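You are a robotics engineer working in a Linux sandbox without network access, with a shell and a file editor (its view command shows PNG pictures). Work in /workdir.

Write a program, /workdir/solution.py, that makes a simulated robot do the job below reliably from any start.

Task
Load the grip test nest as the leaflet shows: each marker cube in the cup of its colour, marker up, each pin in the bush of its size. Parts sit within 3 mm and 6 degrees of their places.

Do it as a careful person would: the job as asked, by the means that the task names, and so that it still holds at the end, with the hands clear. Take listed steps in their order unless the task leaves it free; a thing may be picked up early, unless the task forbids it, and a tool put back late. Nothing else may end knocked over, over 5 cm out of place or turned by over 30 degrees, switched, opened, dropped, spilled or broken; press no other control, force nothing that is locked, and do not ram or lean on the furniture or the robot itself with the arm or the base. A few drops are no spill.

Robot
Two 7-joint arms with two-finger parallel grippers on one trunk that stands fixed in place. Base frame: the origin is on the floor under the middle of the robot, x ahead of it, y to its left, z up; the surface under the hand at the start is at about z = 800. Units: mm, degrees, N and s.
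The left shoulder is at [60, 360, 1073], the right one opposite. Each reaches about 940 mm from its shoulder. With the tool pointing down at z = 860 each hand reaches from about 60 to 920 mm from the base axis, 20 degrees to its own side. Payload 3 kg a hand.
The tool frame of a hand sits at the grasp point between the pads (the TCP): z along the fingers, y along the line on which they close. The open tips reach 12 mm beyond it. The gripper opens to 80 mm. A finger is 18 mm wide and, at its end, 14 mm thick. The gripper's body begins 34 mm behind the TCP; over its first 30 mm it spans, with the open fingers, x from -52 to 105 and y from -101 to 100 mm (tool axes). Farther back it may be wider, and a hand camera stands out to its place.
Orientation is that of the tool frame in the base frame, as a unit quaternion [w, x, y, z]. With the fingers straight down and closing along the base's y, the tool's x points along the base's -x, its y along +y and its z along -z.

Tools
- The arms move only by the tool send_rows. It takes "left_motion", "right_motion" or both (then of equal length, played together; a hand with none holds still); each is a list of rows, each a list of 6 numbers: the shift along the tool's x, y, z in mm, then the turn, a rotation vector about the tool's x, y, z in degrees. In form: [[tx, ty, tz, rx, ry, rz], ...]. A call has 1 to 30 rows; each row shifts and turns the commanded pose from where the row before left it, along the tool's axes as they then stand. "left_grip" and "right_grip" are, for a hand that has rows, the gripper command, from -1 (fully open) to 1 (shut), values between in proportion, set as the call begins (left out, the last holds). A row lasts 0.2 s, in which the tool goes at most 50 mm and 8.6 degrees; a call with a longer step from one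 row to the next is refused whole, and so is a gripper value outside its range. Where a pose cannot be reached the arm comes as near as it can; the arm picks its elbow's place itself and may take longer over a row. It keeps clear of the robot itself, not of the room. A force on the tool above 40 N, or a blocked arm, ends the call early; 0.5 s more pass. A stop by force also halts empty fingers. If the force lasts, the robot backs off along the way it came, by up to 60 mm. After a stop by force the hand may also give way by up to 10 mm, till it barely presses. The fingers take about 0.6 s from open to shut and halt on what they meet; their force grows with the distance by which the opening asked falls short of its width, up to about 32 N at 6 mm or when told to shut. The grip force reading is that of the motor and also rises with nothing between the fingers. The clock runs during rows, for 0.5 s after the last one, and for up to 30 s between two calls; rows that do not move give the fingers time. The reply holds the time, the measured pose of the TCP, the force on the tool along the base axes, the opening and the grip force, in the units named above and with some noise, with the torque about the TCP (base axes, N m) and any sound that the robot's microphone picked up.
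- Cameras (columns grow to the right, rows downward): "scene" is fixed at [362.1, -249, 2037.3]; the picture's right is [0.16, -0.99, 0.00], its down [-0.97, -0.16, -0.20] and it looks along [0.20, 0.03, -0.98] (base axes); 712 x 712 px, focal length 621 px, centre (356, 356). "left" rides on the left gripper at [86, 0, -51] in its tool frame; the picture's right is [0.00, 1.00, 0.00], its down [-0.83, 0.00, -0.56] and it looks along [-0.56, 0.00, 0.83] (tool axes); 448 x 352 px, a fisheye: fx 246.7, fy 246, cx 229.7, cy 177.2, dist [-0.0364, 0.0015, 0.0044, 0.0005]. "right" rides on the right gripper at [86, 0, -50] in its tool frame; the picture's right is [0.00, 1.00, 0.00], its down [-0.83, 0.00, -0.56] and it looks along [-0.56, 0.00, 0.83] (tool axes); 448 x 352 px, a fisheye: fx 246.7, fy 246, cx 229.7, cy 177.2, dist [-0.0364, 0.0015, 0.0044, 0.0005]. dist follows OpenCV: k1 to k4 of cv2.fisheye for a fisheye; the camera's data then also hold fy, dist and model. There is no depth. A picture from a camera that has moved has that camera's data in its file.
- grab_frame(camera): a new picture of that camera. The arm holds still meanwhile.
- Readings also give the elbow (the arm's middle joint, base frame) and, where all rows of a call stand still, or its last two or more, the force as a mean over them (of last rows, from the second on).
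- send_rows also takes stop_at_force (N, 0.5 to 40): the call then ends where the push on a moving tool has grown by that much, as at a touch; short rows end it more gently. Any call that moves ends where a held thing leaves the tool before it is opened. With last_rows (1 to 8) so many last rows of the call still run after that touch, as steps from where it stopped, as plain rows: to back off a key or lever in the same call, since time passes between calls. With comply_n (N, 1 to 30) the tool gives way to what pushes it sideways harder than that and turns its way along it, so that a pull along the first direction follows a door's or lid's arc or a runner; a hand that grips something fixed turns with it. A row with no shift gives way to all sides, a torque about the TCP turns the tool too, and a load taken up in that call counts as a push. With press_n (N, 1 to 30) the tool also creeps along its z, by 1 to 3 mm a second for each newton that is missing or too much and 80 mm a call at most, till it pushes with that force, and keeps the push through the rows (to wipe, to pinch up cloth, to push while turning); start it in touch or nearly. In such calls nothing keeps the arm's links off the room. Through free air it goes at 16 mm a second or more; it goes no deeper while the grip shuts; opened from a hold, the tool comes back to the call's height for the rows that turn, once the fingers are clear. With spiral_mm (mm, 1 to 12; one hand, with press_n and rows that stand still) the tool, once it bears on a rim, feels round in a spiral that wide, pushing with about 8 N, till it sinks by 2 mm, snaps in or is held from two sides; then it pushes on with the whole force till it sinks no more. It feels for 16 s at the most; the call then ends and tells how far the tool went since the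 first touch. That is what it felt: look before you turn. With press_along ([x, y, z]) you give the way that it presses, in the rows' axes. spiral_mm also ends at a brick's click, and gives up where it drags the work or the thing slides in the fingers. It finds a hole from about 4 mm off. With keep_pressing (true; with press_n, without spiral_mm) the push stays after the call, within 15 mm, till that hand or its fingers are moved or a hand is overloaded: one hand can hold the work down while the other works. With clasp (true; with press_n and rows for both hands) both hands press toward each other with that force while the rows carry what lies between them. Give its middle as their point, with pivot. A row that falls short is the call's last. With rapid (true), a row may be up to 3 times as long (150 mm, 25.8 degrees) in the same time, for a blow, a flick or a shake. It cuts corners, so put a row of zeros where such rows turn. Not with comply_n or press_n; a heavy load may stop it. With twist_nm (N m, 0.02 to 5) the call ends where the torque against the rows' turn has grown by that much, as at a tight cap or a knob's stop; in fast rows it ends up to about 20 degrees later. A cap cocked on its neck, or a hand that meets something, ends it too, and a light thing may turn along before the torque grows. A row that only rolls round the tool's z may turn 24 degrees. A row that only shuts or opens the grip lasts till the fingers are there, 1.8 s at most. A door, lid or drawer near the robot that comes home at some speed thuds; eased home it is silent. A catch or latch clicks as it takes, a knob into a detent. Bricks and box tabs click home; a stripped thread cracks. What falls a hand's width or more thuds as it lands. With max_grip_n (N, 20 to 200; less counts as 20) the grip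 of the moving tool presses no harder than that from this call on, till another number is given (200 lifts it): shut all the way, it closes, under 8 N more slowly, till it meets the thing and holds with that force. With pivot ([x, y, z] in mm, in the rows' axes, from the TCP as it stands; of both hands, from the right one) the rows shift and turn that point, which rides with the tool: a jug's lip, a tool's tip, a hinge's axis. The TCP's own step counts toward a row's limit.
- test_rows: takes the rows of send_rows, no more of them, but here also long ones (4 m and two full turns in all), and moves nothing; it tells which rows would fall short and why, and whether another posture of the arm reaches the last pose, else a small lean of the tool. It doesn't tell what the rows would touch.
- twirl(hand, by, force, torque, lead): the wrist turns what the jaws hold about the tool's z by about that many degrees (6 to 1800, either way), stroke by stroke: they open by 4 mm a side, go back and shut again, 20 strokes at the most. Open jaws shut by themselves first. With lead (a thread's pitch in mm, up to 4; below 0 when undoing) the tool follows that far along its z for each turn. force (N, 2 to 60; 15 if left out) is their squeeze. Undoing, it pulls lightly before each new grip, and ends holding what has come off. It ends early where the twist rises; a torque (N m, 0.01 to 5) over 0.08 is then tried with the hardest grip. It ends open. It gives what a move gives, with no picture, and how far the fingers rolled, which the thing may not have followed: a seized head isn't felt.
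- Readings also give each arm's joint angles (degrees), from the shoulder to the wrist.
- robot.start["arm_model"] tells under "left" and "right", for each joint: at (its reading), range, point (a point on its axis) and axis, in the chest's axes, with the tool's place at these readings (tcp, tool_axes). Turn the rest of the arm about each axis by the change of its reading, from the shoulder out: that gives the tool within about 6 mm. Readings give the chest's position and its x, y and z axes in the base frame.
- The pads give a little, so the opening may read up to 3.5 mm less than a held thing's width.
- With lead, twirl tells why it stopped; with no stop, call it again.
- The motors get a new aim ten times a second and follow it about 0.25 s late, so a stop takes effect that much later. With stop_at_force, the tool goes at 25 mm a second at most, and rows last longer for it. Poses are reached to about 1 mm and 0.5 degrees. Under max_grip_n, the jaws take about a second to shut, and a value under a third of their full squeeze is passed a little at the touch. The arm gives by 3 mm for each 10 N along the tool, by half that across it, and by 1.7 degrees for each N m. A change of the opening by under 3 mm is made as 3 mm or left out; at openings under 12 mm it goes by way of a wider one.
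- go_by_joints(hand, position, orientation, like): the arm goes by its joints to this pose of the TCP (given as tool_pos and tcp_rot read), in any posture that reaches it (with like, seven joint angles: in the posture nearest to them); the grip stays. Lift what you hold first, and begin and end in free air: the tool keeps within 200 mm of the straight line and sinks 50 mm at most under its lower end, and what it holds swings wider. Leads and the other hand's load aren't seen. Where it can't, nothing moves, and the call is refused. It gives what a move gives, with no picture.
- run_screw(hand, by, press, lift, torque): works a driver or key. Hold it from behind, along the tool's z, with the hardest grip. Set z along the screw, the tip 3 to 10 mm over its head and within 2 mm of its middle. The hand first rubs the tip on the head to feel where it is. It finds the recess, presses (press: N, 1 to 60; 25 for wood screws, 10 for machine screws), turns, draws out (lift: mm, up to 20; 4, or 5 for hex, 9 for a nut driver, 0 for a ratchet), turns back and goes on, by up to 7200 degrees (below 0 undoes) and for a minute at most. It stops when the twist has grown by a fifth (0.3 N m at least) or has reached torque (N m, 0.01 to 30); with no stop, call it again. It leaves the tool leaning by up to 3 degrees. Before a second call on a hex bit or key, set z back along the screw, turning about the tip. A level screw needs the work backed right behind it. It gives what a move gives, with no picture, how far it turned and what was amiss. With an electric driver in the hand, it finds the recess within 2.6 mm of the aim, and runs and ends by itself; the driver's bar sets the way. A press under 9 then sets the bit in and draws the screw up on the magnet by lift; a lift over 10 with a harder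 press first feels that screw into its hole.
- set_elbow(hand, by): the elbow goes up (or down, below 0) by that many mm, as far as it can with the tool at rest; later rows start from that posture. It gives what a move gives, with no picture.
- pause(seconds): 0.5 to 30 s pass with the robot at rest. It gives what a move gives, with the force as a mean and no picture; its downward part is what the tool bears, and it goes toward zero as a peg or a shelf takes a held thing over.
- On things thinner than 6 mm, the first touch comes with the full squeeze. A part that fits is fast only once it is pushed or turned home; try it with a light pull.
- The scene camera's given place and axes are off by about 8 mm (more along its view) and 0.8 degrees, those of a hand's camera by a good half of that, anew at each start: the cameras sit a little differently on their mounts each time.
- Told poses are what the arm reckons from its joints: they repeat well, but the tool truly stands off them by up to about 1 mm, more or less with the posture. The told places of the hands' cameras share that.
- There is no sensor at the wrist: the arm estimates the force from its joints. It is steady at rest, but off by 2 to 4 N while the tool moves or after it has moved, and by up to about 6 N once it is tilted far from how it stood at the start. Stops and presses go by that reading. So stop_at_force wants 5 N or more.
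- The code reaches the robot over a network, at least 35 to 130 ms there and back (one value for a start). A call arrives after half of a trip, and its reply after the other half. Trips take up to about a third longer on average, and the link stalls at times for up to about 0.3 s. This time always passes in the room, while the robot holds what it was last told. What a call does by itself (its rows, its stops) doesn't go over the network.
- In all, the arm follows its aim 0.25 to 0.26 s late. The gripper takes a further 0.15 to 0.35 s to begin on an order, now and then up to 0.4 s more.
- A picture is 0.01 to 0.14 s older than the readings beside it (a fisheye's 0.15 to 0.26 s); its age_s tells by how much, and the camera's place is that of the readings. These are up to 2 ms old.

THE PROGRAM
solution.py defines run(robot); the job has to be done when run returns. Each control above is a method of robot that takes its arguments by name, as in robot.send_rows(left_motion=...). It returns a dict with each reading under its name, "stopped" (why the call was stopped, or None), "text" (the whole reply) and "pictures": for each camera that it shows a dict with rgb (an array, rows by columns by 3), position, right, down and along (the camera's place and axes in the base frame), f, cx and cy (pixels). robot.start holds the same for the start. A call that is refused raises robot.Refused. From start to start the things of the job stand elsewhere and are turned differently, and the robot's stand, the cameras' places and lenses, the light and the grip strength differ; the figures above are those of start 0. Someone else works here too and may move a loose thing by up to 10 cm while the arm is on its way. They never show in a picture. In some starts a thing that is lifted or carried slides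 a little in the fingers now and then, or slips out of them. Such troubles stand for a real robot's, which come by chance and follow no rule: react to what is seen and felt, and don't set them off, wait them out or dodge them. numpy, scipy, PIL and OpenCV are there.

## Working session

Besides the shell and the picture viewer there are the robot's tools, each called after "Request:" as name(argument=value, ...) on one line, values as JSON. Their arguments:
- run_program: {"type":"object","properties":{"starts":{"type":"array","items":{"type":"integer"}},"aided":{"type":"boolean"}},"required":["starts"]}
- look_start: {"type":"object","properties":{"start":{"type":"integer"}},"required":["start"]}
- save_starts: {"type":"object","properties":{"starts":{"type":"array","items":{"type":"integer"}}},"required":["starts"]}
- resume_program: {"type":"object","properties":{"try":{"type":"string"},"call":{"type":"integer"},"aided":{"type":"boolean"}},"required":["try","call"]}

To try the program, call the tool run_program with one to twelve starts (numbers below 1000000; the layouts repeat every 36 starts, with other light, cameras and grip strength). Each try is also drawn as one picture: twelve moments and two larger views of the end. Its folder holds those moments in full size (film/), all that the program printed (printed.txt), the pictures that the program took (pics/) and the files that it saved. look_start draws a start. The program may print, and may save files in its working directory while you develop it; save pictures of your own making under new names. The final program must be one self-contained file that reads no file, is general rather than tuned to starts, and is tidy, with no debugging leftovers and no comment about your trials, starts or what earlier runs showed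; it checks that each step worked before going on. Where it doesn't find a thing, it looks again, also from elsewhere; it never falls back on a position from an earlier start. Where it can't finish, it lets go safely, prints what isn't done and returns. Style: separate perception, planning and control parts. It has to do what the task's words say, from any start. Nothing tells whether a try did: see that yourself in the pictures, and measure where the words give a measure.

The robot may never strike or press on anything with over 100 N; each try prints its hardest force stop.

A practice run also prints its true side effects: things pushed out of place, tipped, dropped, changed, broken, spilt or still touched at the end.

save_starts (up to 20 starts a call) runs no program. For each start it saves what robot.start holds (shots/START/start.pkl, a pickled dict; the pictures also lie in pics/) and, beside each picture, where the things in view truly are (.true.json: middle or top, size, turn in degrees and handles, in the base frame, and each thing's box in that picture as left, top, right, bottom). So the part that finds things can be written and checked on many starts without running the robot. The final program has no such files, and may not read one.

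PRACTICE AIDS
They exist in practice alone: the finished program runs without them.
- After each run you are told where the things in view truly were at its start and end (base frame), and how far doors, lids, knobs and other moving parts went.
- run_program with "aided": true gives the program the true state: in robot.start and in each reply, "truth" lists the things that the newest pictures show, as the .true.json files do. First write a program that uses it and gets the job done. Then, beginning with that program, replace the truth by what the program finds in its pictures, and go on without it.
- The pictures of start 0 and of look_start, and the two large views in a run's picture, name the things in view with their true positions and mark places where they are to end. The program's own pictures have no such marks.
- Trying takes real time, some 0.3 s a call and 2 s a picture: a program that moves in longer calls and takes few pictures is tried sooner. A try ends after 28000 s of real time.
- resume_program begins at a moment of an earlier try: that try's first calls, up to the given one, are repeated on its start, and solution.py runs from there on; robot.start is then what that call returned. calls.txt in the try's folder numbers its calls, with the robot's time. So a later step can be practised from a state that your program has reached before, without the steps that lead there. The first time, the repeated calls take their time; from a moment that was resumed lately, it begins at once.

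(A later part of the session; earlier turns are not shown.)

View /workdir/runs/011_start13/film.png

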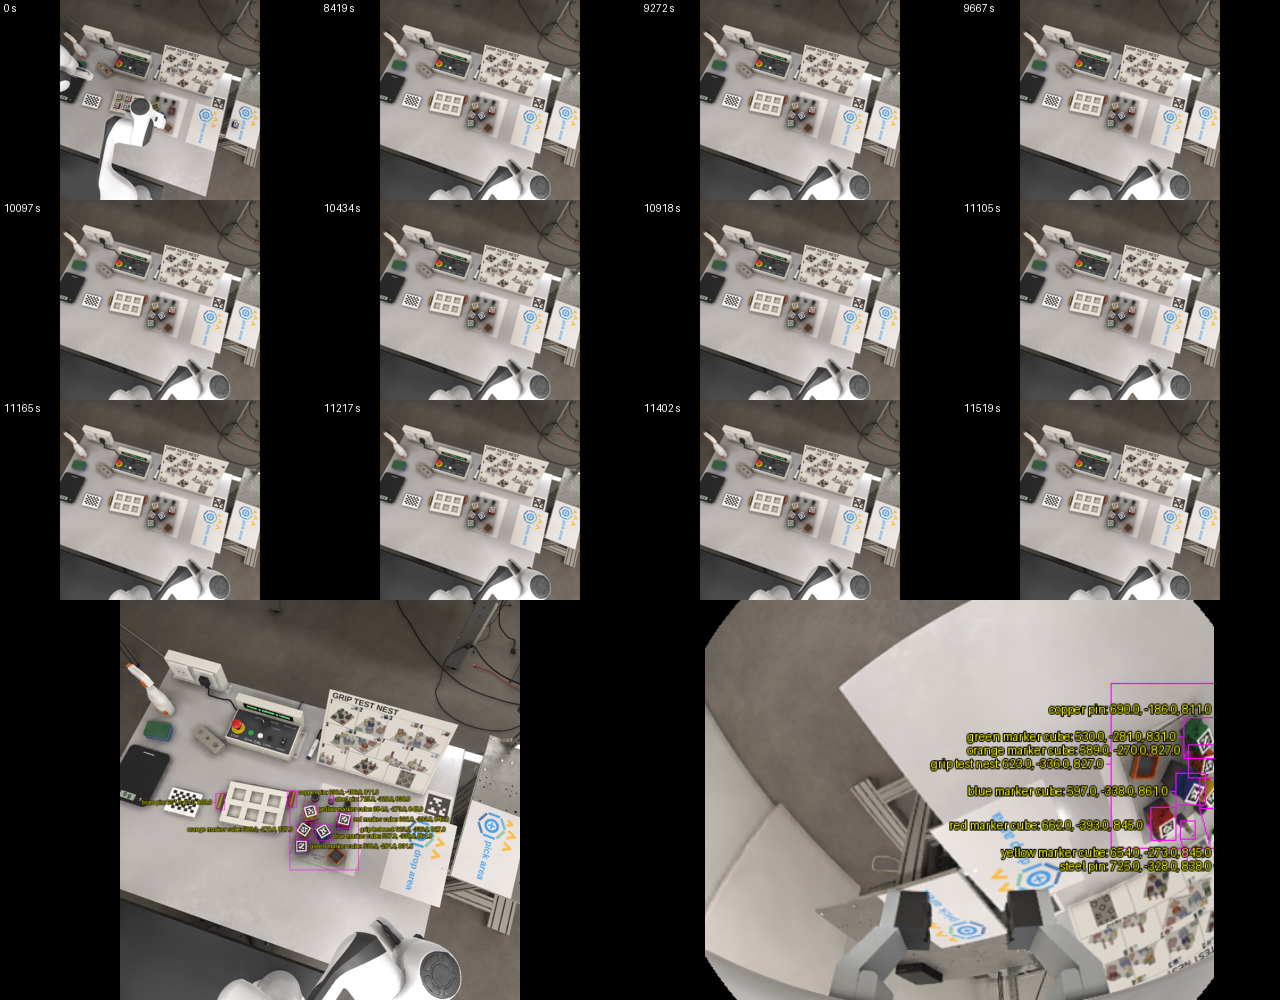

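```bash
cd /workdir && cat build.sh && wc -l src/*.py && ls runs | tail -20 && cat src/a_geometry.py src/b_shapes.py
```

```text
#!/bin/bash
cd /workdir; cat src/[a-z]_*.py > core.py
if [ "$1" = dev ]; then cat core.py dev/hooks.py $2 > solution.py; fi
if [ "$1" = final ]; then cp core.py solution.py; fi
  192 src/a_geometry.py
  376 src/b_shapes.py
  222 src/c_view.py
  164 src/d_detect.py
  320 src/e_world.py
  301 src/f_plan.py
  421 src/g_control.py
 1996 total
006_start0
007_start16
007_start30
007_start31
007_start5
008_start30
008_start5
009_start101
009_start102
009_start103
009_start104
009_start105
009_start106
010_start104
010_start105
010_start107
010_start108
011_start13
011_start2
011_start9
"""Loads the grip test nest: five marker cubes into their cups, three pins into their bushes.

The parts go in the leaflet's order and each marker is turned as the leaflet draws it.  The file
has five sections: geometry, the shapes of the things, perception (pictures to poses), planning
(poses to grasps and paths) and control (moves, checks and the job).  Units: mm, degrees, N.
"""
import contextlib
import functools
import itertools
from collections import namedtuple

import cv2
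import numpy as np
from scipy.spatial.transform import Rotation, Slerp

# ======================================================================================
# Geometry.  A pose is a 4 x 4 matrix; most helpers also take stacks of them.
# ======================================================================================

X, Y, Z = np.eye(3)
TOOL_DOWN = np.diag([-1.0, 1.0, -1.0])


def unit(v):
    return v / (np.linalg.norm(v, axis=-1, keepdims=True) + 1e-12)


def wrap(degrees):
    return (degrees + 180.0) % 360.0 - 180.0


def turn(axis, degrees):
    """The rotation (or rotations) about a unit axis."""
    cross = np.cross(np.eye(3), axis)
    a = np.radians(np.asarray(degrees, float))[..., None, None]
    return np.eye(3) + np.sin(a) * cross + (1.0 - np.cos(a)) * (cross @ cross)


def turn_onto(a, b):
    """The smallest rotation that takes direction a to direction b."""
    return turn(unit(np.cross(a, b)), angle_between(a, b))


def from_rotvec(degrees):
    return Rotation.from_rotvec(degrees, degrees=True).as_matrix()


def to_rotvec(rotation):
    return Rotation.from_matrix(rotation).as_rotvec(degrees=True)


def pose(position=(0.0, 0.0, 0.0), rotation=np.eye(3)):
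    position, rotation = np.asarray(position, float), np.asarray(rotation, float)
    result = np.zeros(np.broadcast_shapes(position.shape[:-1], rotation.shape[:-2]) + (4, 4))
    result[..., :3, :3], result[..., :3, 3], result[..., 3, 3] = rotation, position, 1.0
    return result


def flat(x, y, z, yaw=0.0):
    return pose((x, y, z), turn(Z, yaw))


def pos(poses):
    return poses[..., :3, 3]


def rot(poses):
    return poses[..., :3, :3]


def inverse(poses):
    back = np.swapaxes(rot(poses), -1, -2)
    return pose(-(back @ pos(poses)[..., None])[..., 0], back)


def transform(frame, points):
    return np.asarray(points, float) @ rot(frame).T + pos(frame)


def shifted(poses, shift):
    return pose(pos(poses) + shift, rot(poses))


def bearing(vectors):
    return np.degrees(np.arctan2(vectors[..., 1], vectors[..., 0]))


def yaw_of(poses):
    return bearing(rot(poses)[..., 0])


def angle_between(a, b):
    return np.degrees(np.arccos(np.clip(np.sum(a * b, axis=-1), -1.0, 1.0)))


def apart(a, b):
    """The distance and the angle between two poses."""
    return np.linalg.norm(pos(a) - pos(b)), np.linalg.norm(to_rotvec(rot(a).T @ rot(b)))


def tool_rotation(yaw, pitch=0.0, roll=0.0):
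    """Fingers down at no pitch and roll; a pitch above 0 raises the camera's side."""
    return turn(Z, yaw) @ TOOL_DOWN @ turn(Y, pitch) @ turn(X, roll)


def tool_angles(rotation):
    """Yaw, pitch and roll as tool_rotation takes them."""
    yaw, pitch, roll = Rotation.from_matrix(rotation @ TOOL_DOWN).as_euler("ZYX", degrees=True)
    return np.array([yaw, pitch, -roll])


class Boxes:
    """A solid, or several, as a set of oriented boxes."""

    def __init__(self, frames=(), halves=()):
        self.frames = np.reshape(frames, (-1, 4, 4))
        self.halves = np.reshape(halves, (-1, 3))

    @classmethod
    def span(cls, xs, ys, zs, frame=np.eye(4)):
        bounds = np.array([xs, ys, zs], float)
        return cls(frame @ pose(bounds.mean(1)), np.ptp(bounds, axis=1) / 2)

    @classmethod
    def column(cls, radius, zs, frame=np.eye(4)):
        """An upright cylinder, as the octagon within it."""
        long, short = radius * 0.924, radius * 0.383
        return cls.join(cls.span((-long, long), (-short, short), zs, frame @ flat(0, 0, 0, a))
                        for a in (0, 45, 90, 135))

    @classmethod
    def join(cls, solids):
        solids = [cls(), *solids]
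        return cls(np.concatenate([s.frames for s in solids]),
                   np.concatenate([s.halves for s in solids]))

    def __add__(self, other):
        return Boxes.join([self, other])

    def placed(self, frame):
        return Boxes(frame @ self.frames, self.halves)

    def grown(self, margin):
        return Boxes(self.frames, self.halves + margin)

    def local(self, points):
        """The points in the axes of each box: boxes by points by 3."""
        return (points[None] - pos(self.frames)[:, None]) @ rot(self.frames)

    def distance(self, points):
        """How far each point lies from the nearest box."""
        outside = np.maximum(np.abs(self.local(points)) - self.halves[:, None], 0.0)
        return np.linalg.norm(outside, axis=2).min(0, initial=np.inf)

    def hide(self, points, eye):
        """Which points have a box between them and the eye."""
        start = self.local(points)
        step = self.local(eye[None]) - start
        step[np.abs(step) < 1e-9] = 1e-9
        reach = np.copysign(self.halves[:, None], step)
        enter, leave = ((-reach - start) / step).max(2), ((reach - start) / step).min(2)
        return ((leave > np.maximum(enter, 0.0)) & (enter < 1.0)).any(0)

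    def clearance(self, poses, others, limit=30.0):
        """For this solid at each pose, its gap to the others up to limit; below 0 in overlap."""
        mine = poses[:, None] @ self.frames
        centres = others.local(pos(mine).reshape(-1, 3))
        rough = np.linalg.norm(np.maximum(np.abs(centres) - others.halves[:, None], 0.0), axis=2)
        rough = rough.reshape(len(others.halves), *mine.shape[:2])
        other, index, own = np.nonzero(rough - np.linalg.norm(self.halves, axis=1) < limit)
        result = np.full(len(poses), float(limit))
        relative = inverse(others.frames)[other] @ mine[index, own]
        np.minimum.at(result, index, box_gap(others.halves[other], self.halves[own], relative))
        return result


def box_gap(half_a, half_b, b_in_a):
    """The widest gap along the fifteen separating axes, for pairs of boxes."""
    r, t, size = rot(b_in_a), pos(b_in_a), np.abs(rot(b_in_a))
    gap = (np.abs(t) - half_a - np.einsum("nij,nj->ni", size, half_b)).max(1)
    along_b = np.abs(np.einsum("ni,nij->nj", t, r))
    gap = np.maximum(gap, (along_b - half_b - np.einsum("ni,nij->nj", half_a, size)).max(1))
    for i, j in itertools.product(range(3), repeat=2):
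        i1, i2, j1, j2 = (i + 1) % 3, (i + 2) % 3, (j + 1) % 3, (j + 2) % 3
        length = np.hypot(r[:, i1, j], r[:, i2, j])
        free = (np.abs(t[:, i2] * r[:, i1, j] - t[:, i1] * r[:, i2, j])
                - half_a[:, i1] * size[:, i2, j] - half_a[:, i2] * size[:, i1, j]
                - half_b[:, j1] * size[:, i, j2] - half_b[:, j2] * size[:, i, j1])
        gap = np.where(length > 0.05, np.maximum(gap, free / np.maximum(length, 0.05)), gap)
    return gap


# ======================================================================================
# The things: their solid shapes, and the edges that they show to a camera.
# ======================================================================================

TABLE_Z = 800.0
ORDER = ("blue", "yellow", "red", "green", "orange", "copper", "steel", "brass")
HUES = {"blue": (-126, 25), "yellow": (45, 10), "red": (3, 9), "green": (129, 25),
        "orange": (20, 8), "copper": (21, 10), "brass": (40, 10)}  # middle and spread
HUE_AXES = np.array([[1.0, -0.5, -0.5], [0.0, 0.866, -0.866]])
MARKERS = {"blue": "11011 01110 01010 01011 11100", "yellow": "11100 00101 10110 01001 11011",
           "red": "10110 01101 11001 00111 10010", "green": "01101 10011 00110 11100 01011",
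           "orange": "00111 11010 01001 10101 01110"}
BENCH_MARKER = "011100 001000 100100 000001 010010 111011"
PIN_RADII = {"copper": 10.5, "steel": 6.5, "brass": 8.5}

BRIGHTER = np.ones(3) / 3.0
EITHER_WAY = np.zeros(3)

# Samples of edges: where they are, their direction, a direction into their inner side and how
# the colour changes toward that side (EITHER_WAY where that depends on light and background).
Edges = namedtuple("Edges", "points along inward contrast")


def edges(points, along, inward, contrast):
    return Edges(*np.broadcast_arrays(points, along, inward, contrast))


def join_edges(groups):
    return Edges(*(np.concatenate(field) for field in zip(*groups)))


def place_edges(group, frame):
    return Edges(transform(frame, group.points), group.along @ rot(frame).T,
                 group.inward @ rot(frame).T, group.contrast)


def pick_edges(group, keep):
    return Edges(*(field[keep] for field in group))


def line(middle, along, half, inward, contrast, count=7):
    steps = np.linspace(-half, half, count)[:, None]
    return edges(middle + steps * along, along, inward, contrast)


def circle(centre, radius, contrast, count=20):
    """A level circle, whose inner side is toward its centre."""
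    outward = turn(Z, np.arange(count) * 360.0 / count) @ X
    return edges(centre + radius * outward, np.cross(Z, outward), -outward, contrast)


def tint(name):
    """The change of colour from grey toward a thing's own."""
    if name not in HUES:
        return EITHER_WAY
    return unit(turn(Z, HUES[name][0])[:2, 0] @ HUE_AXES)


def box_edges(half, eye, outline, crease, count=7):
    """The outline and the creases of a box round the origin."""
    groups = []
    for i, j in ((0, 1), (0, 2), (1, 2)):
        along = np.eye(3)[3 - i - j]
        for a, b in itertools.product(np.outer((1, -1), np.eye(3)[i]), np.outer((1, -1), np.eye(3)[j])):
            middle = (a + b) * half
            facing = np.array([a, b]) @ unit(eye - middle)
            if facing.max() > 0.12 and np.abs(facing).min() > 0.03:
                inward = -b if facing[0] > facing[1] else -a
                contrast = crease if facing.min() > 0 else outline
                groups.append(line(middle, along, 0.8 * half @ along, inward, contrast, count))
    return join_edges(groups)


class Marker:
    """A square black and white pattern in the plane z = 0, with a black frame on white."""

    def __init__(self, rows, side):
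        self.bits = np.array([[int(c) for c in row] for row in rows.split()], np.uint8)
        self.side = side
        cells = np.pad(np.pad(self.bits, 1), 1, constant_values=1).astype(float)
        step, mid = side / (len(cells) - 2), (len(cells) - 1) / 2
        groups = []
        for (di, dj), across, along in (((0, 1), X, Y), ((1, 0), -Y, X)):
            for (i, j), change in np.ndenumerate(np.diff(cells, axis=dj)):
                if change:
                    middle = step * np.array([j + dj / 2 - mid, mid - i - di / 2, 0.0])
                    groups.append(edges(middle[None], along, across * change, BRIGHTER))
        self.pattern = join_edges(groups)
        rows, columns = np.indices(cells.shape).reshape(2, -1)
        self.centres = step * np.c_[columns - mid, mid - rows, 0 * rows]
        self.white = cells.ravel() > 0
        self.corners = side / 2 * np.array([[-1, 1, 0], [1, 1, 0], [1, -1, 0], [-1, -1, 0]])


class Thing:
    """Something on the bench: its pose (None while not known) and the thing that holds it."""

    solid = Boxes()
    convex, round = True, False

    def __init__(self, name):
        self.name, self.pose, self.holder = name, None, None
        self.store = None  # the holder in which it belongs before the job
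        self.whereabouts = None  # the point at which it was last seen or felt

    def edges(self, eye):
        """The edges that face an eye; both in the thing's own axes."""
        raise NotImplementedError


class Die(Thing):
    """The coloured body of a cube, whichever way its marker faces."""

    HALF = 19.0
    width = 2 * HALF
    solid = Boxes(np.eye(4), [HALF] * 3)

    def edges(self, eye):
        return box_edges(np.full(3, self.HALF - 0.35), eye, tint(self.name), EITHER_WAY, 9)


class Cube(Die):
    """A die with its marker on the face toward +z."""

    def __init__(self, name):
        super().__init__(name)
        self.marker = Marker(MARKERS[name], 28.0)

    def misfit(self, place, wanted):
        """How far, in mm and degrees, the cube at one pose is from another."""
        return apart(place, wanted)

    def drop(self, place):
        """How far its lowest point lies below its middle."""
        return self.HALF * np.abs(rot(place)[2]).sum()

    def edges(self, eye):
        body = super().edges(eye)
        if unit(eye - self.HALF * Z)[2] < 0.2:
            return pick_edges(body, body.contrast.any(1))
        body = pick_edges(body, body.contrast.any(1) & (body.points[:, 2] < self.HALF - 1))
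        return join_edges([body, place_edges(self.marker.pattern, pose(self.HALF * Z))])


class Pin(Thing):
    """A metal cylinder along z whose ends are alike."""

    HALF = 30.0
    CHAMFER = 0.8
    round = True

    def __init__(self, name):
        super().__init__(name)
        self.radius = PIN_RADII[name]
        self.width = 2 * self.radius
        self.solid = Boxes.column(self.radius, (-self.HALF, self.HALF))

    def misfit(self, place, wanted):
        """How far, in mm and degrees, the pin at one pose is from another."""
        angle = angle_between(rot(place)[:, 2], rot(wanted)[:, 2])
        return np.linalg.norm(pos(place) - pos(wanted)), min(angle, 180.0 - angle)

    def drop(self, place):
        """How far its lowest point lies below its middle."""
        return self.HALF * abs(place[2, 2]) + self.radius * np.hypot(*place[:2, 2])

    def edges(self, eye):
        groups, colour = [], tint(self.name)
        off_axis = np.hypot(*eye[:2])
        if off_axis > 2 * self.radius:
            spread = np.degrees(np.arccos(self.radius / off_axis))
            for outward in turn(Z, [spread, -spread]) @ (eye * (1, 1, 0) / off_axis):
                groups.append(line(self.radius * outward, Z, self.HALF - 3, -outward, colour, 19))
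        for end in (Z, -Z):
            rim = circle(end * (self.HALF - self.CHAMFER / 2), self.radius - self.CHAMFER / 2, colour)
            sight = unit(eye - rim.points)
            wall, cap = -np.sum(sight * rim.inward, 1), sight @ end
            far_side = pick_edges(rim, (wall < -0.1) & (cap > 0.1))
            near_side = pick_edges(rim, (wall > 0.1) & (cap < -0.05))
            crease = pick_edges(rim, (wall > 0.1) & (cap > 0.35))
            groups += [far_side, edges(near_side.points, near_side.along, -end, colour),
                       edges(*crease[:3], EITHER_WAY)]
        return join_edges(groups)


class Nest(Thing):
    """The plate with its cups and bushes; the origin is on the table under its middle."""

    PLATE = (98.0, 125.0, 8.0)
    CUPS = {"blue": (0.0, -25.5, 842.0, 45.0), "yellow": (-61.0, 35.5, 826.0, 30.0),
            "red": (61.0, 35.5, 826.0, 0.0), "green": (-61.0, -86.5, 812.0, 15.0),
            "orange": (61.0, -86.5, 812.0, -30.0)}
    CUP_INNER, CUP_OUTER, CUP_DEPTH = 20.25, 23.6, 12.0
    BUSHES = {"copper": (-60.0, 102.45), "steel": (0.0, 102.45), "brass": (60.0, 102.45)}
    BUSH_PLAY, BUSH_WALL, BUSH_TOP, BUSH_FLOOR = 0.35, 4.4, 29.4, 8.0
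    convex = False

    def __init__(self):
        super().__init__("nest")
        self.filled = set()
        x, y, top = self.PLATE
        inner, outer = self.CUP_INNER, self.CUP_OUTER
        solids = [Boxes.span((-x, x), (-y, y), (0, top))]
        for name in self.CUPS:
            floor = self.cup(name)
            solids.append(Boxes.span((-outer, outer), (-outer, outer), (-pos(floor)[2], 0), floor))
            solids += [Boxes.span((inner, outer), (-outer, outer), (0, self.CUP_DEPTH),
                                  floor @ flat(0, 0, 0, a)) for a in (0, 90, 180, 270)]
        for name, place in self.BUSHES.items():
            solids.append(Boxes.column(self.bore(name) + self.BUSH_WALL, (0, self.BUSH_TOP),
                                       flat(*place, 0)))
        self.solid = Boxes.join(solids)

    def cup(self, name):
        x, y, floor, yaw = self.CUPS[name]
        return flat(x, y, floor - TABLE_Z, yaw)

    def bore(self, name):
        return PIN_RADII[name] + self.BUSH_PLAY

    def slot(self, part):
        """Where a part belongs, in the nest's axes."""
        if part.name in self.CUPS:
            return self.cup(part.name) @ pose(part.HALF * Z)
        return flat(*self.BUSHES[part.name], self.BUSH_FLOOR + part.HALF)

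    def seat(self, part):
        return self.pose @ self.slot(part)

    def depth(self, part):
        """How deep a part sits in its seat."""
        return self.CUP_DEPTH if part.name in self.CUPS else self.BUSH_TOP - self.BUSH_FLOOR

    def edges(self, eye):
        groups = []
        for name, quarter in itertools.product(self.CUPS, (0, 90, 180, 270)):
            frame = self.cup(name) @ flat(0, 0, 0, quarter)
            groups.append(place_edges(self.wall_edges(name, transform(inverse(frame), eye)), frame))
        for name, place in self.BUSHES.items():
            top = np.array([*place, self.BUSH_TOP])
            outer = circle(top, self.bore(name) + self.BUSH_WALL, -BRIGHTER)
            wall = -np.sum(unit(eye - outer.points) * outer.inward, 1)
            groups += [pick_edges(outer, wall < -0.03),
                       edges(*pick_edges(outer, wall > 0.15)[:3], BRIGHTER)]
            if name not in self.filled:
                groups.append(circle(top, self.bore(name), -BRIGHTER))
        return join_edges(groups)

    def wall_edges(self, name, eye):
        """Where the colour of the cup wall at +x ends, on its outer and its inner side."""
        groups, top = [], self.CUP_DEPTH * Z
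        for x, outward in ((self.CUP_OUTER, X), (self.CUP_INNER, -X)):
            if (eye - x * X) @ outward > 0:
                groups.append(line(x * X, Y, 15.0, Z - outward, tint(name)))
            else:
                groups.append(line(x * X + top, Y, 15.0, -outward, tint(name)))
        return join_edges(groups[:1] if name in self.filled else groups)


class PinBlock(Thing):
    """The block in which the pins are stored; the origin is on the table under its middle."""

    HALVES = np.array([65.0, 25.0, 15.0])
    HOLES = {"copper": 42.0, "steel": 0.0, "brass": -42.0}
    FLOOR = 6.0
    solid = Boxes(pose(HALVES[2] * Z), HALVES)

    def __init__(self):
        super().__init__("pin block")

    def slot(self, pin):
        """A pin in its hole, in the block's axes."""
        return flat(self.HOLES[pin.name], 0, self.FLOOR + pin.HALF)

    def edges(self, eye):
        middle = self.HALVES[2] * Z
        body = box_edges(self.HALVES - 0.3, eye - middle, EITHER_WAY, EITHER_WAY, 12)
        return place_edges(body, pose(middle))


class Rack(Thing):
    """The tray with six pockets for cubes; the origin is on the table under its middle."""

    HALVES = np.array([110.0, 77.0, 11.0])
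    PITCH, POCKET, FLOOR = 66.0, 22.0, 8.0
    POCKETS = {"yellow": (-66.0, 33.0), "orange": (0.0, 33.0),
               "red": (-66.0, -33.0), "green": (0.0, -33.0)}
    convex = False

    def __init__(self):
        super().__init__("rack")
        (x, y, _), top, rib = self.HALVES, 2 * self.HALVES[2], self.PITCH / 2 - self.POCKET
        solids = [Boxes.span((-x, x), (-y, y), (0, self.FLOOR))]
        solids += [Boxes.span((-x, x), (v - rib, v + rib), (0, top)) for v in (-66, 0, 66)]
        solids += [Boxes.span((u - rib, u + rib), (-y, y), (0, top)) for u in (-99, -33, 33, 99)]
        self.solid = Boxes.join(solids)

    def slot(self, cube):
        """A cube in its pocket, in the rack's axes."""
        return flat(*self.POCKETS[cube.name], self.FLOOR + cube.HALF)

    def edges(self, eye):
        middle = self.HALVES[2] * Z
        groups = [place_edges(box_edges(self.HALVES, eye - middle, EITHER_WAY, EITHER_WAY, 12),
                              pose(middle))]
        for u, v, out in itertools.product((-66, 0, 66), (-33, 33), (X, Y, -X, -Y)):
            rim = np.array([u, v, 2 * self.HALVES[2]]) + self.POCKET * out
            groups.append(line(rim, np.cross(Z, out), 14.0, out, BRIGHTER, 4))
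        return join_edges(groups)


class Group(Thing):
    """A holder with its contents, which hide some of its edges and may add their own."""

    convex = False

    def __init__(self, holder, contents, with_edges):
        super().__init__(holder.name)
        members = [(holder, np.eye(4)), *contents]
        self.shown = members if with_edges else members[:1]
        self.solid = Boxes.join(thing.solid.placed(place) for thing, place in members)

    def edges(self, eye):
        return join_edges(place_edges(thing.edges(transform(inverse(place), eye)), place)
                          for thing, place in self.shown)


class Bench(Thing):
    """The bench and its furniture, in the axes of the large marker in its corner."""

    TOP = Boxes.span((-1193, 56), (-630, 255), (-30, 0))
    SIDE_STAND = Boxes.span((56, 400), (-240, 320), (-30, 0))
    marker = Marker(BENCH_MARKER, 82.0)
    solid = Boxes.join([
        Boxes.span((-479, -59), (0, 12), (0, 300), pose((0, 23, 0), turn(X, -28))),  # leaflet
        Boxes.span((-525, -490), (40, 170), (0, 18)),  # pen
        Boxes.span((-840, -576), (-3, 150), (0, 50)),  # console
        Boxes.span((-835, -580), (20, 120), (0, 80)),  # its controls
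        Boxes.span((-840, -576), (110, 160), (0, 125)),  # its display
        Boxes.span((-954, -828), (-329, -231), (0, 15)),  # chequered board
        Boxes.span((-1181, -1011), (-345, -125), (0, 21)),  # scale
        Boxes.span((-1156, -1056), (-80, -10), (0, 32)),  # sponge
        Boxes.span((-1166, -1071), (15, 105), (0, 260)),  # spray bottle
        Boxes.span((-1186, -936), (175, 255), (0, 115))])  # socket

    def __init__(self):
        super().__init__("bench")

    def edges(self, eye):
        return self.marker.pattern


TABLE = Boxes.span((0, 1600), (-1600, 1600), (TABLE_Z - 300, TABLE_Z))

# The hand, in the tool's axes.
PALM = Boxes.span((-25, 25), (-103, 103), (-56, -34))
WRIST = Boxes.join([Boxes.span((-32, 32), (-107, 107), (-155, -56)),
                    Boxes.span((-53, -28), (-19, 19), (-86, -43)),
                    Boxes.span((-47, 47), (-47, 47), (-270, -100))])
BETWEEN_FINGERS = Boxes.span((-25, 25), (-25, 25), (-40, -4))
FOREARM_AT_REST = Boxes.span((-160, 560), (-130, 130), (-400, -140))
CAMERA = pose((86.0, 0.0, -51.0), turn(Y, -34.0))
CAMERA_BODY = (Boxes.span((-14, 14), (-14, 14), (-26, 1), CAMERA)
               + Boxes.span((30, 90), (-8, 8), (-105, -62)))


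def gripper(opening):
    return Boxes.join([PALM, WRIST, CAMERA_BODY, fingers(opening)])


def fingers(opening):
    steps = ((9.5, (0, 15), (-10, 12)), (10, (7, 21), (-18, -10)), (11, (9, 27), (-35, -18)))
    return Boxes.join(Boxes.span((-x, x), side * (opening / 2 + np.array(ys)), zs)
                      for side in (1, -1) for x, ys, zs in steps)
```

```bash
cd /workdir && cat src/f_plan.py
```

```text
# ======================================================================================
# Planning
# ======================================================================================

HANDS = ("right", "left")
SHOULDERS = {"right": np.array([60.0, -360.0, 1073.0]), "left": np.array([60.0, 360.0, 1073.0])}
PARKED = {"right": pose((320.0, -620.0, 1120.0), tool_rotation(-30.0)),
          "left": pose((320.0, 620.0, 1120.0), tool_rotation(30.0))}
PARKED_JOINTS = [-18.0, -37.0, -23.0, 144.0, -14.0, 72.0, -2.0]
PARKED_ARMS = Boxes.join((gripper(80.0).grown(35.0) + FOREARM_AT_REST).placed(PARKED[h]) for h in HANDS)
MIRROR = np.diag([1.0, -1.0, 1.0, 1.0])  # the left arm is the mirror image of the right
UPPER_ARM, FOREARM, HAND = np.array([[82.5, 0, 316.0], [-82.5, 0, 384.0], [-88.0, 0, 207.0]])
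STRAIGHT_ELBOW = 26.76
WRIST_RANGES = np.array([[-164.0, 164.0], [-33.0, 179.0], [-209.0, 119.0]])
FINGER_GAP = 6.0  # between a part and each open finger
EASY_REACH = 550.0  # level distance from the shoulder
LOOSE_HEIGHT, FURNITURE_HEIGHT = 80.0, 270.0  # of the tallest things on the bench
SLIDE = 25.0  # how far a part can sink between the pads and still be held
REGRASP_COST, FLIP_COST = 10.0, 15.0


def posture(hand, tools):
    """For each tool pose, the easiest posture with the elbow up.

    Returns the degrees of room to its nearest limit (below 0 out of reach) and its last joint.
    """
    tools = MIRROR @ tools @ MIRROR if hand == "left" else tools
    q7 = np.arange(WRIST_RANGES[2, 0] + 4, WRIST_RANGES[2, 1], 5.0)
    flange = rot(tools)[:, None] @ turn(Z, -q7)
    reach = pos(tools)[:, None] - flange @ HAND - SHOULDERS["right"]
    a, b = np.linalg.norm(UPPER_ARM), np.linalg.norm(FOREARM)
    bend = np.degrees(np.arccos(np.clip((np.sum(reach ** 2, -1) - a * a - b * b) / (2 * a * b), -1, 1)))
    q4 = STRAIGHT_ELBOW + bend
    from_elbow = turn(Y, -q4) @ UPPER_ARM + FOREARM
    from_flange = np.einsum("nkij,nki->nkj", flange, reach)
    cosine = from_elbow[..., 2] / np.hypot(from_flange[..., 0], from_flange[..., 2])
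    spread = np.multiply.outer((1, -1), np.arccos(np.clip(cosine, -1, 1)))
    q6 = wrap(np.degrees(spread - np.arctan2(from_flange[..., 0], from_flange[..., 2])))
    turned = (turn(Y, q6) @ from_flange[..., None])[..., 0]
    q5 = wrap(bearing(from_elbow) - bearing(turned))
    elbow = flange @ turn(Y, -q6) @ turn(Z, -q5) @ turn(Y, -q4) @ UPPER_ARM
    swivel = angle_between(unit(np.cross(reach, elbow)), unit(np.cross(reach, Z)))
    limits = [bend - 10.0, 174.0 - q4, 65.0 - swivel, np.where(np.abs(cosine) < 1, 180.0, -1.0)]
    for angle, (low, high) in zip((q5, q6, q7), WRIST_RANGES):
        limits += [angle - low, high - angle]
    room = functools.reduce(np.minimum, limits)
    ease = np.concatenate(np.minimum(room, 20.0) - 0.05 * swivel, axis=1)
    best = ease.argmax(1)
    return np.concatenate(room, axis=1)[np.arange(len(best)), best], np.tile(q7, 2)[best]


def strain(hand, tools, body, obstacles, gap=5.0):
    """A cost for how near each tool pose is to the arm's limits and to things; inf if too near."""
    cost = np.full(len(tools), np.inf)
    near = np.linalg.norm(pos(tools) - HAND[2] * rot(tools)[..., 2] - SHOULDERS[hand], axis=1) < 810
    if near.any():
        room, last_joint = posture(hand, tools[near])
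        cost[near] = np.where(room > 3, (np.maximum(20 - room, 0) / 6) ** 2 + np.abs(last_joint) / 150, np.inf)
    usable = np.isfinite(cost)
    if usable.any():
        clear = body.clearance(tools[usable], obstacles, 2 * gap) / gap
        cost[usable] += np.where(clear > 0.15, 8 * np.maximum(1 - clear, 0) + (2 - clear) / 2, np.inf)
    return cost


# A hand's tool pose at which a step has failed, and the cost of trying one like it again.
Failure = namedtuple("Failure", "hand tool blame")


def distrust(failures, hand, tools):
    cost = np.zeros(len(tools))
    for failure in failures:
        trace = np.einsum("nij,ij->n", rot(tools), rot(failure.tool))
        alike = trace > 1 + 2 * np.cos(np.radians(18.0))
        near = np.linalg.norm(pos(tools) - pos(failure.tool), axis=1) < 30.0
        cost += failure.blame * (failure.hand == hand) * alike * near
    return cost


def cheapest(costs, extra):
    """The index and the total of the cheapest option; extra(indices) adds the costly part."""
    order = np.argsort(costs)[:np.isfinite(costs).sum()]
    best, total = None, np.inf
    for start in range(0, len(order), 200):
        batch = order[start:start + 200]
        if costs[batch[0]] >= total:
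            break
        totals = costs[batch] + extra(batch)
        if totals.min() < total:
            best, total = batch[totals.argmin()], totals.min()
    return best, total


def lean(tools):
    return angle_between(rot(tools)[..., 2], -Z)


def way_out(tool):
    """The direction nearest to up in which the open fingers slide off a part."""
    closing = rot(tool)[:, 1]
    return unit(Z - closing[2] * closing)


def open_for(part):
    return part.width + 2 * FINGER_GAP


def holds(part):
    """Ways to hold a part: closing directions, points in it with their costs, and pitches."""
    centre, axes = pos(part.pose), rot(part.pose).T
    if isinstance(part, Cube):
        points = [(centre + lift * Z, cost) for lift, cost in ((11.0, 0.0), (14.0, 3.0), (5.0, 0.5))]
        return np.r_[axes, -axes], points, (0, -10, 10, -20, 20, -28, -33, 30, 40, 45, 50, 55, 60)
    axis = axes[2] * np.copysign(1.0, axes[2, 2])
    side = unit(np.cross(axis, Z)) if axis[2] < 0.99 else axes[0]
    closing = turn(axis, np.arange(0, 360, 15)) @ side
    if axis[2] > 0.8:
        return closing, [(centre + 14.0 * axis, 0.0), (centre + 20.0 * axis, 2.0)], (0, -12, -22, -32, 15, 30)
    points = [(centre + along * axis + lift * Z, lift / 5 + abs(along) / 30)
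              for along in (0.0, -14.0, 14.0) for lift in (0.0, 4.0, 6.0, 8.0, 10.0)]
    return closing[::12], points, (0, -12, -22, -26, -30, 15, 30)


def grasps(part):
    """Tool poses in which the fingers can take the part, with a cost for each."""
    closings, points, pitches = holds(part)
    tools, costs = [], []
    for closing, (point, cost), pitch in itertools.product(closings, points, pitches):
        if abs(closing[2]) < 0.72:
            down = unit(closing[2] * closing - Z)
            axes = np.c_[np.cross(closing, down), closing, down] @ turn(Y, pitch)
            for short in (0.0, 9.0) if pitch >= 40 else (0.0,):
                tools.append(pose(point - short * unit(axes[:, 2] * (1, 1, 0)), axes))
                costs.append(cost + short / 6)
    tools = np.array(tools)
    return tools, costs + lean(tools) / 15


def seat_options(world, part, grips):
    """Poses of the part in its seat: the grip's index, the pose and a cost for each."""
    seats = world.nest.seat(part)[None]
    if isinstance(part, Pin):
        ends = np.array([np.eye(3), turn(X, 180)])[:, None]
        seats = seats @ pose(rotation=turn(Z, np.arange(0, 360, 15)) @ ends).reshape(-1, 4, 4)
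    index, which = np.divmod(np.arange(len(grips) * len(seats)), len(seats))
    tilt = lean(seats[which] @ inverse(grips)[index])
    return index, seats[which], np.where(tilt < (40 if isinstance(part, Pin) else 68), tilt / 30, np.inf)


def free_spots(world, part, hand, origin):
    """A few bare places on the bench within easy reach of both this hand and the right one."""
    grid = level_grid((600.0, -100.0), 500.0, 20.0, TABLE_Z + 5.0).reshape(-1, 3)
    bare = np.minimum(world.solids(part).distance(grid), world.inland(grid) - 20.0)
    cost = np.where(bare > 45.0, np.maximum(120.0 - bare, 0.0) / 25, np.inf)
    for side in {hand, "right"}:
        radius = np.linalg.norm((grid - SHOULDERS[side])[:, :2], axis=1)
        cost += np.maximum(np.abs(radius - EASY_REACH) - 130.0, 0.0) / 25
    for end in (origin, pos(world.nest.seat(part))):
        cost += np.linalg.norm(grid - end, axis=1) / 300
    spots = []
    while len(spots) < 3 and np.isfinite(cost.min()):
        spots.append((grid[cost.argmin()] - 5.0 * Z, cost.min()))
        cost[np.linalg.norm(grid - grid[cost.argmin()], axis=1) < 90.0] = np.inf
    return [(spot, value - spots[0][1]) for spot, value in spots]


def rest_cost(world, part, places):
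    """How much work is left once the part rests on the bench at these poses."""
    axis = rot(places)[:, :, 2]
    flips = 1 - np.round(axis[:, 2] if isinstance(part, Cube) else np.abs(axis[:, 2]))
    # A quarter turn of the wrist brings up the side that faces the shoulder.
    facing = np.abs(wrap(bearing(axis) - bearing(SHOULDERS["right"] - pos(places))))
    if isinstance(part, Cube):
        askew = np.abs(wrap(yaw_of(places) - yaw_of(world.nest.seat(part))))
        awkward = np.select([flips == 0, flips == 1], [askew / 90, facing / 20])
    else:
        awkward = flips * np.minimum(facing, 180 - facing) / 20
    return REGRASP_COST + FLIP_COST * flips + awkward


def rest_options(world, part, grips, spots):
    """Poses of the part on the bare bench: the grip's index, the pose and a cost for each."""
    indices, places, costs = [], [], []
    for index, grip in enumerate(grips):
        if isinstance(part, Cube):
            stances = [(axis, part.HALF) for axis in rot(grip).T]
        else:
            stances = [(rot(grip)[:, 2], part.HALF), (unit(np.cross(rot(grip)[:, 2], Y)), part.radius)]
        for (axis, height), (spot, cost) in itertools.product(stances, spots):
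            up = axis * -np.sign(axis[2])
            tilt = angle_between(up, -Z)
            if tilt < 69:
                tools = turn(Z, np.arange(0, 360, 20)) @ TOOL_DOWN @ turn_onto(up, -Z)
                places.append(pose(spot + height * Z, tools @ rot(grip)))
                indices += [index] * len(tools)
                costs += [cost + tilt / 30] * len(tools)
    places = np.reshape(places, (-1, 4, 4))
    return np.array(indices, int), places, costs + rest_cost(world, part, places)


# One carry: the hand, the part's pose in the tool's axes, its next pose, and whether that is its seat.
Transfer = namedtuple("Transfer", "hand grip target seated cost")


def plan_place(world, part, hand, grips, costs, origin, failures, to_seat=True):
    """The best place for the part in any of these grips: its seat, or else a rest on the bench."""
    body, obstacles = gripper(open_for(part)), world.obstacles(part)
    best = Transfer(hand, None, None, False, np.inf)
    for seated in (True, False) if to_seat else (False,):
        if seated:
            index, places, extra = seat_options(world, part, grips)
        elif best.cost > costs.min() + REGRASP_COST:
            spots = free_spots(world, part, hand, origin)
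            index, places, extra = rest_options(world, part, grips, spots)
        else:
            break
        tools = places @ inverse(grips)[index]
        choice, total = cheapest(costs[index] + extra + distrust(failures, hand, tools),
                                 lambda batch: strain(hand, tools[batch], body, obstacles))
        if total < best.cost:
            best = Transfer(hand, grips[index[choice]], places[choice], seated, total)
    return best if np.isfinite(best.cost) else None


def plan_transfer(world, part, failures):
    """The best next carry for a part at rest; None if no hand can take it."""
    tools, own_costs = grasps(part)
    body, obstacles = gripper(open_for(part)), world.obstacles(part)
    plans = []
    for hand in HANDS:
        costs = own_costs + strain(hand, tools, body, obstacles) + distrust(failures, hand, tools)
        usable = np.isfinite(costs)
        if usable.any():
            plans.append(plan_place(world, part, hand, inverse(tools[usable]) @ part.pose,
                                    costs[usable], pos(part.pose), failures))
    return min(filter(None, plans), key=lambda plan: plan.cost, default=None)


def plan_view(world, hand, target, heading, distance):
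    """A tool pose that shows the target, from about that many degrees off the arm's direction."""
    offset, pitch, farther = (grid.ravel() for grid in np.meshgrid(
        np.arange(-90, 91, 15), (0, -12, -24, 15), (0, 50, 100, 170, 250)))
    axes = tool_rotation(bearing(target - SHOULDERS[hand]) + heading + offset, pitch)
    tools = pose(target - axes @ pos(CAMERA) - (distance + farther)[:, None] * (axes @ rot(CAMERA)[:, 2]), axes)
    body, obstacles = gripper(80.0), world.obstacles()
    choice, _ = cheapest(np.abs(offset) / 15 + np.abs(pitch) / 12 + farther / 50,
                         lambda batch: strain(hand, tools[batch], body, obstacles, gap=40.0))
    return None if choice is None else tools[choice]


def plan_path(hand, start, last_joint, goal, body, obstacles, margin, bend):
    """Poses from start to goal, or to above it, that clear the obstacles and suit the wrist.

    With bend from 0 to 1 the middle of the way is drawn toward easy reach.
    """
    first, last = tool_angles(rot(start)), tool_angles(rot(goal))
    swing = wrap(bearing(pos(goal) - SHOULDERS[hand]) - bearing(pos(start) - SHOULDERS[hand]))
    swing -= (1 if hand == "right" else -1) * (posture(hand, goal[None])[1][0] - last_joint)
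    last[0] = first[0] + swing + wrap(last[0] - first[0] - swing)
    count = int(max(apart(start, goal)[0] / 18.0, np.linalg.norm(last - first) / 4.0) + 40 * bend) + 2
    points = np.linspace(pos(start), pos(goal), count)
    outward = (points - SHOULDERS[hand]) * (1, 1, 0)
    pull = bend * np.sin(np.linspace(0.0, np.pi, count))[:, None]
    points += pull * (EASY_REACH * unit(outward) - outward)
    path = pose(points, tool_rotation(*np.linspace(first, last, count).T))
    close = np.ones(count, bool)
    while close.any():
        close[close] = body.clearance(path[close], obstacles, margin) < margin
        path[close, 2, 3] += 6.0
    heights = path[:, 2, 3]
    heights = np.minimum(np.maximum.accumulate(heights), np.maximum.accumulate(heights[::-1])[::-1])
    path[:, 2, 3] = (heights - 12.0 * np.abs(np.subtract.outer(range(count), range(count)))).max(1)
    return path


def keep_out(world, carried):
    """Room in which a thing may stand that is not known, or has been moved since the last look."""
    if world.bench.pose is None:
        return TABLE.placed(pose(FURNITURE_HEIGHT * Z))
    if not carried or any(part.pose is None for part in world.parts if part is not carried):
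        return TABLE.placed(pose(LOOSE_HEIGHT * Z))
    x, y, _ = np.add(Nest.PLATE, 90.0)
    height = LOOSE_HEIGHT if world.nest.filled else 54.0
    return Boxes.span((-x, x), (-y, y), (0, height), world.nest.pose)


def rows_along(poses, step, turn_step=7.5):
    """Rows for send_rows that follow the poses, speeding up and slowing down at the ends."""
    turns = Rotation.from_matrix(rot(poses))
    spans = np.maximum(np.linalg.norm(np.diff(pos(poses), axis=0), axis=1) / step,
                       np.degrees((turns[:-1].inv() * turns[1:]).magnitude()) / turn_step)
    marks = np.r_[0.0, np.cumsum(spans + 1e-6)]
    count = int(marks[-1] + 2.7)
    paces = np.minimum(np.minimum(np.arange(count), np.arange(count)[::-1]) / 3 + 0.45, 1.0)
    stops = np.minimum(np.r_[0.0, np.cumsum(paces)] / paces.sum() * marks[-1], marks[-1])
    track = pose(np.transpose([np.interp(stops, marks, axis) for axis in pos(poses).T]),
                 Slerp(marks, turns)(stops).as_matrix())
    steps = inverse(track[:-1]) @ track[1:]
    return np.c_[pos(steps), to_rotvec(rot(steps))].tolist()
```

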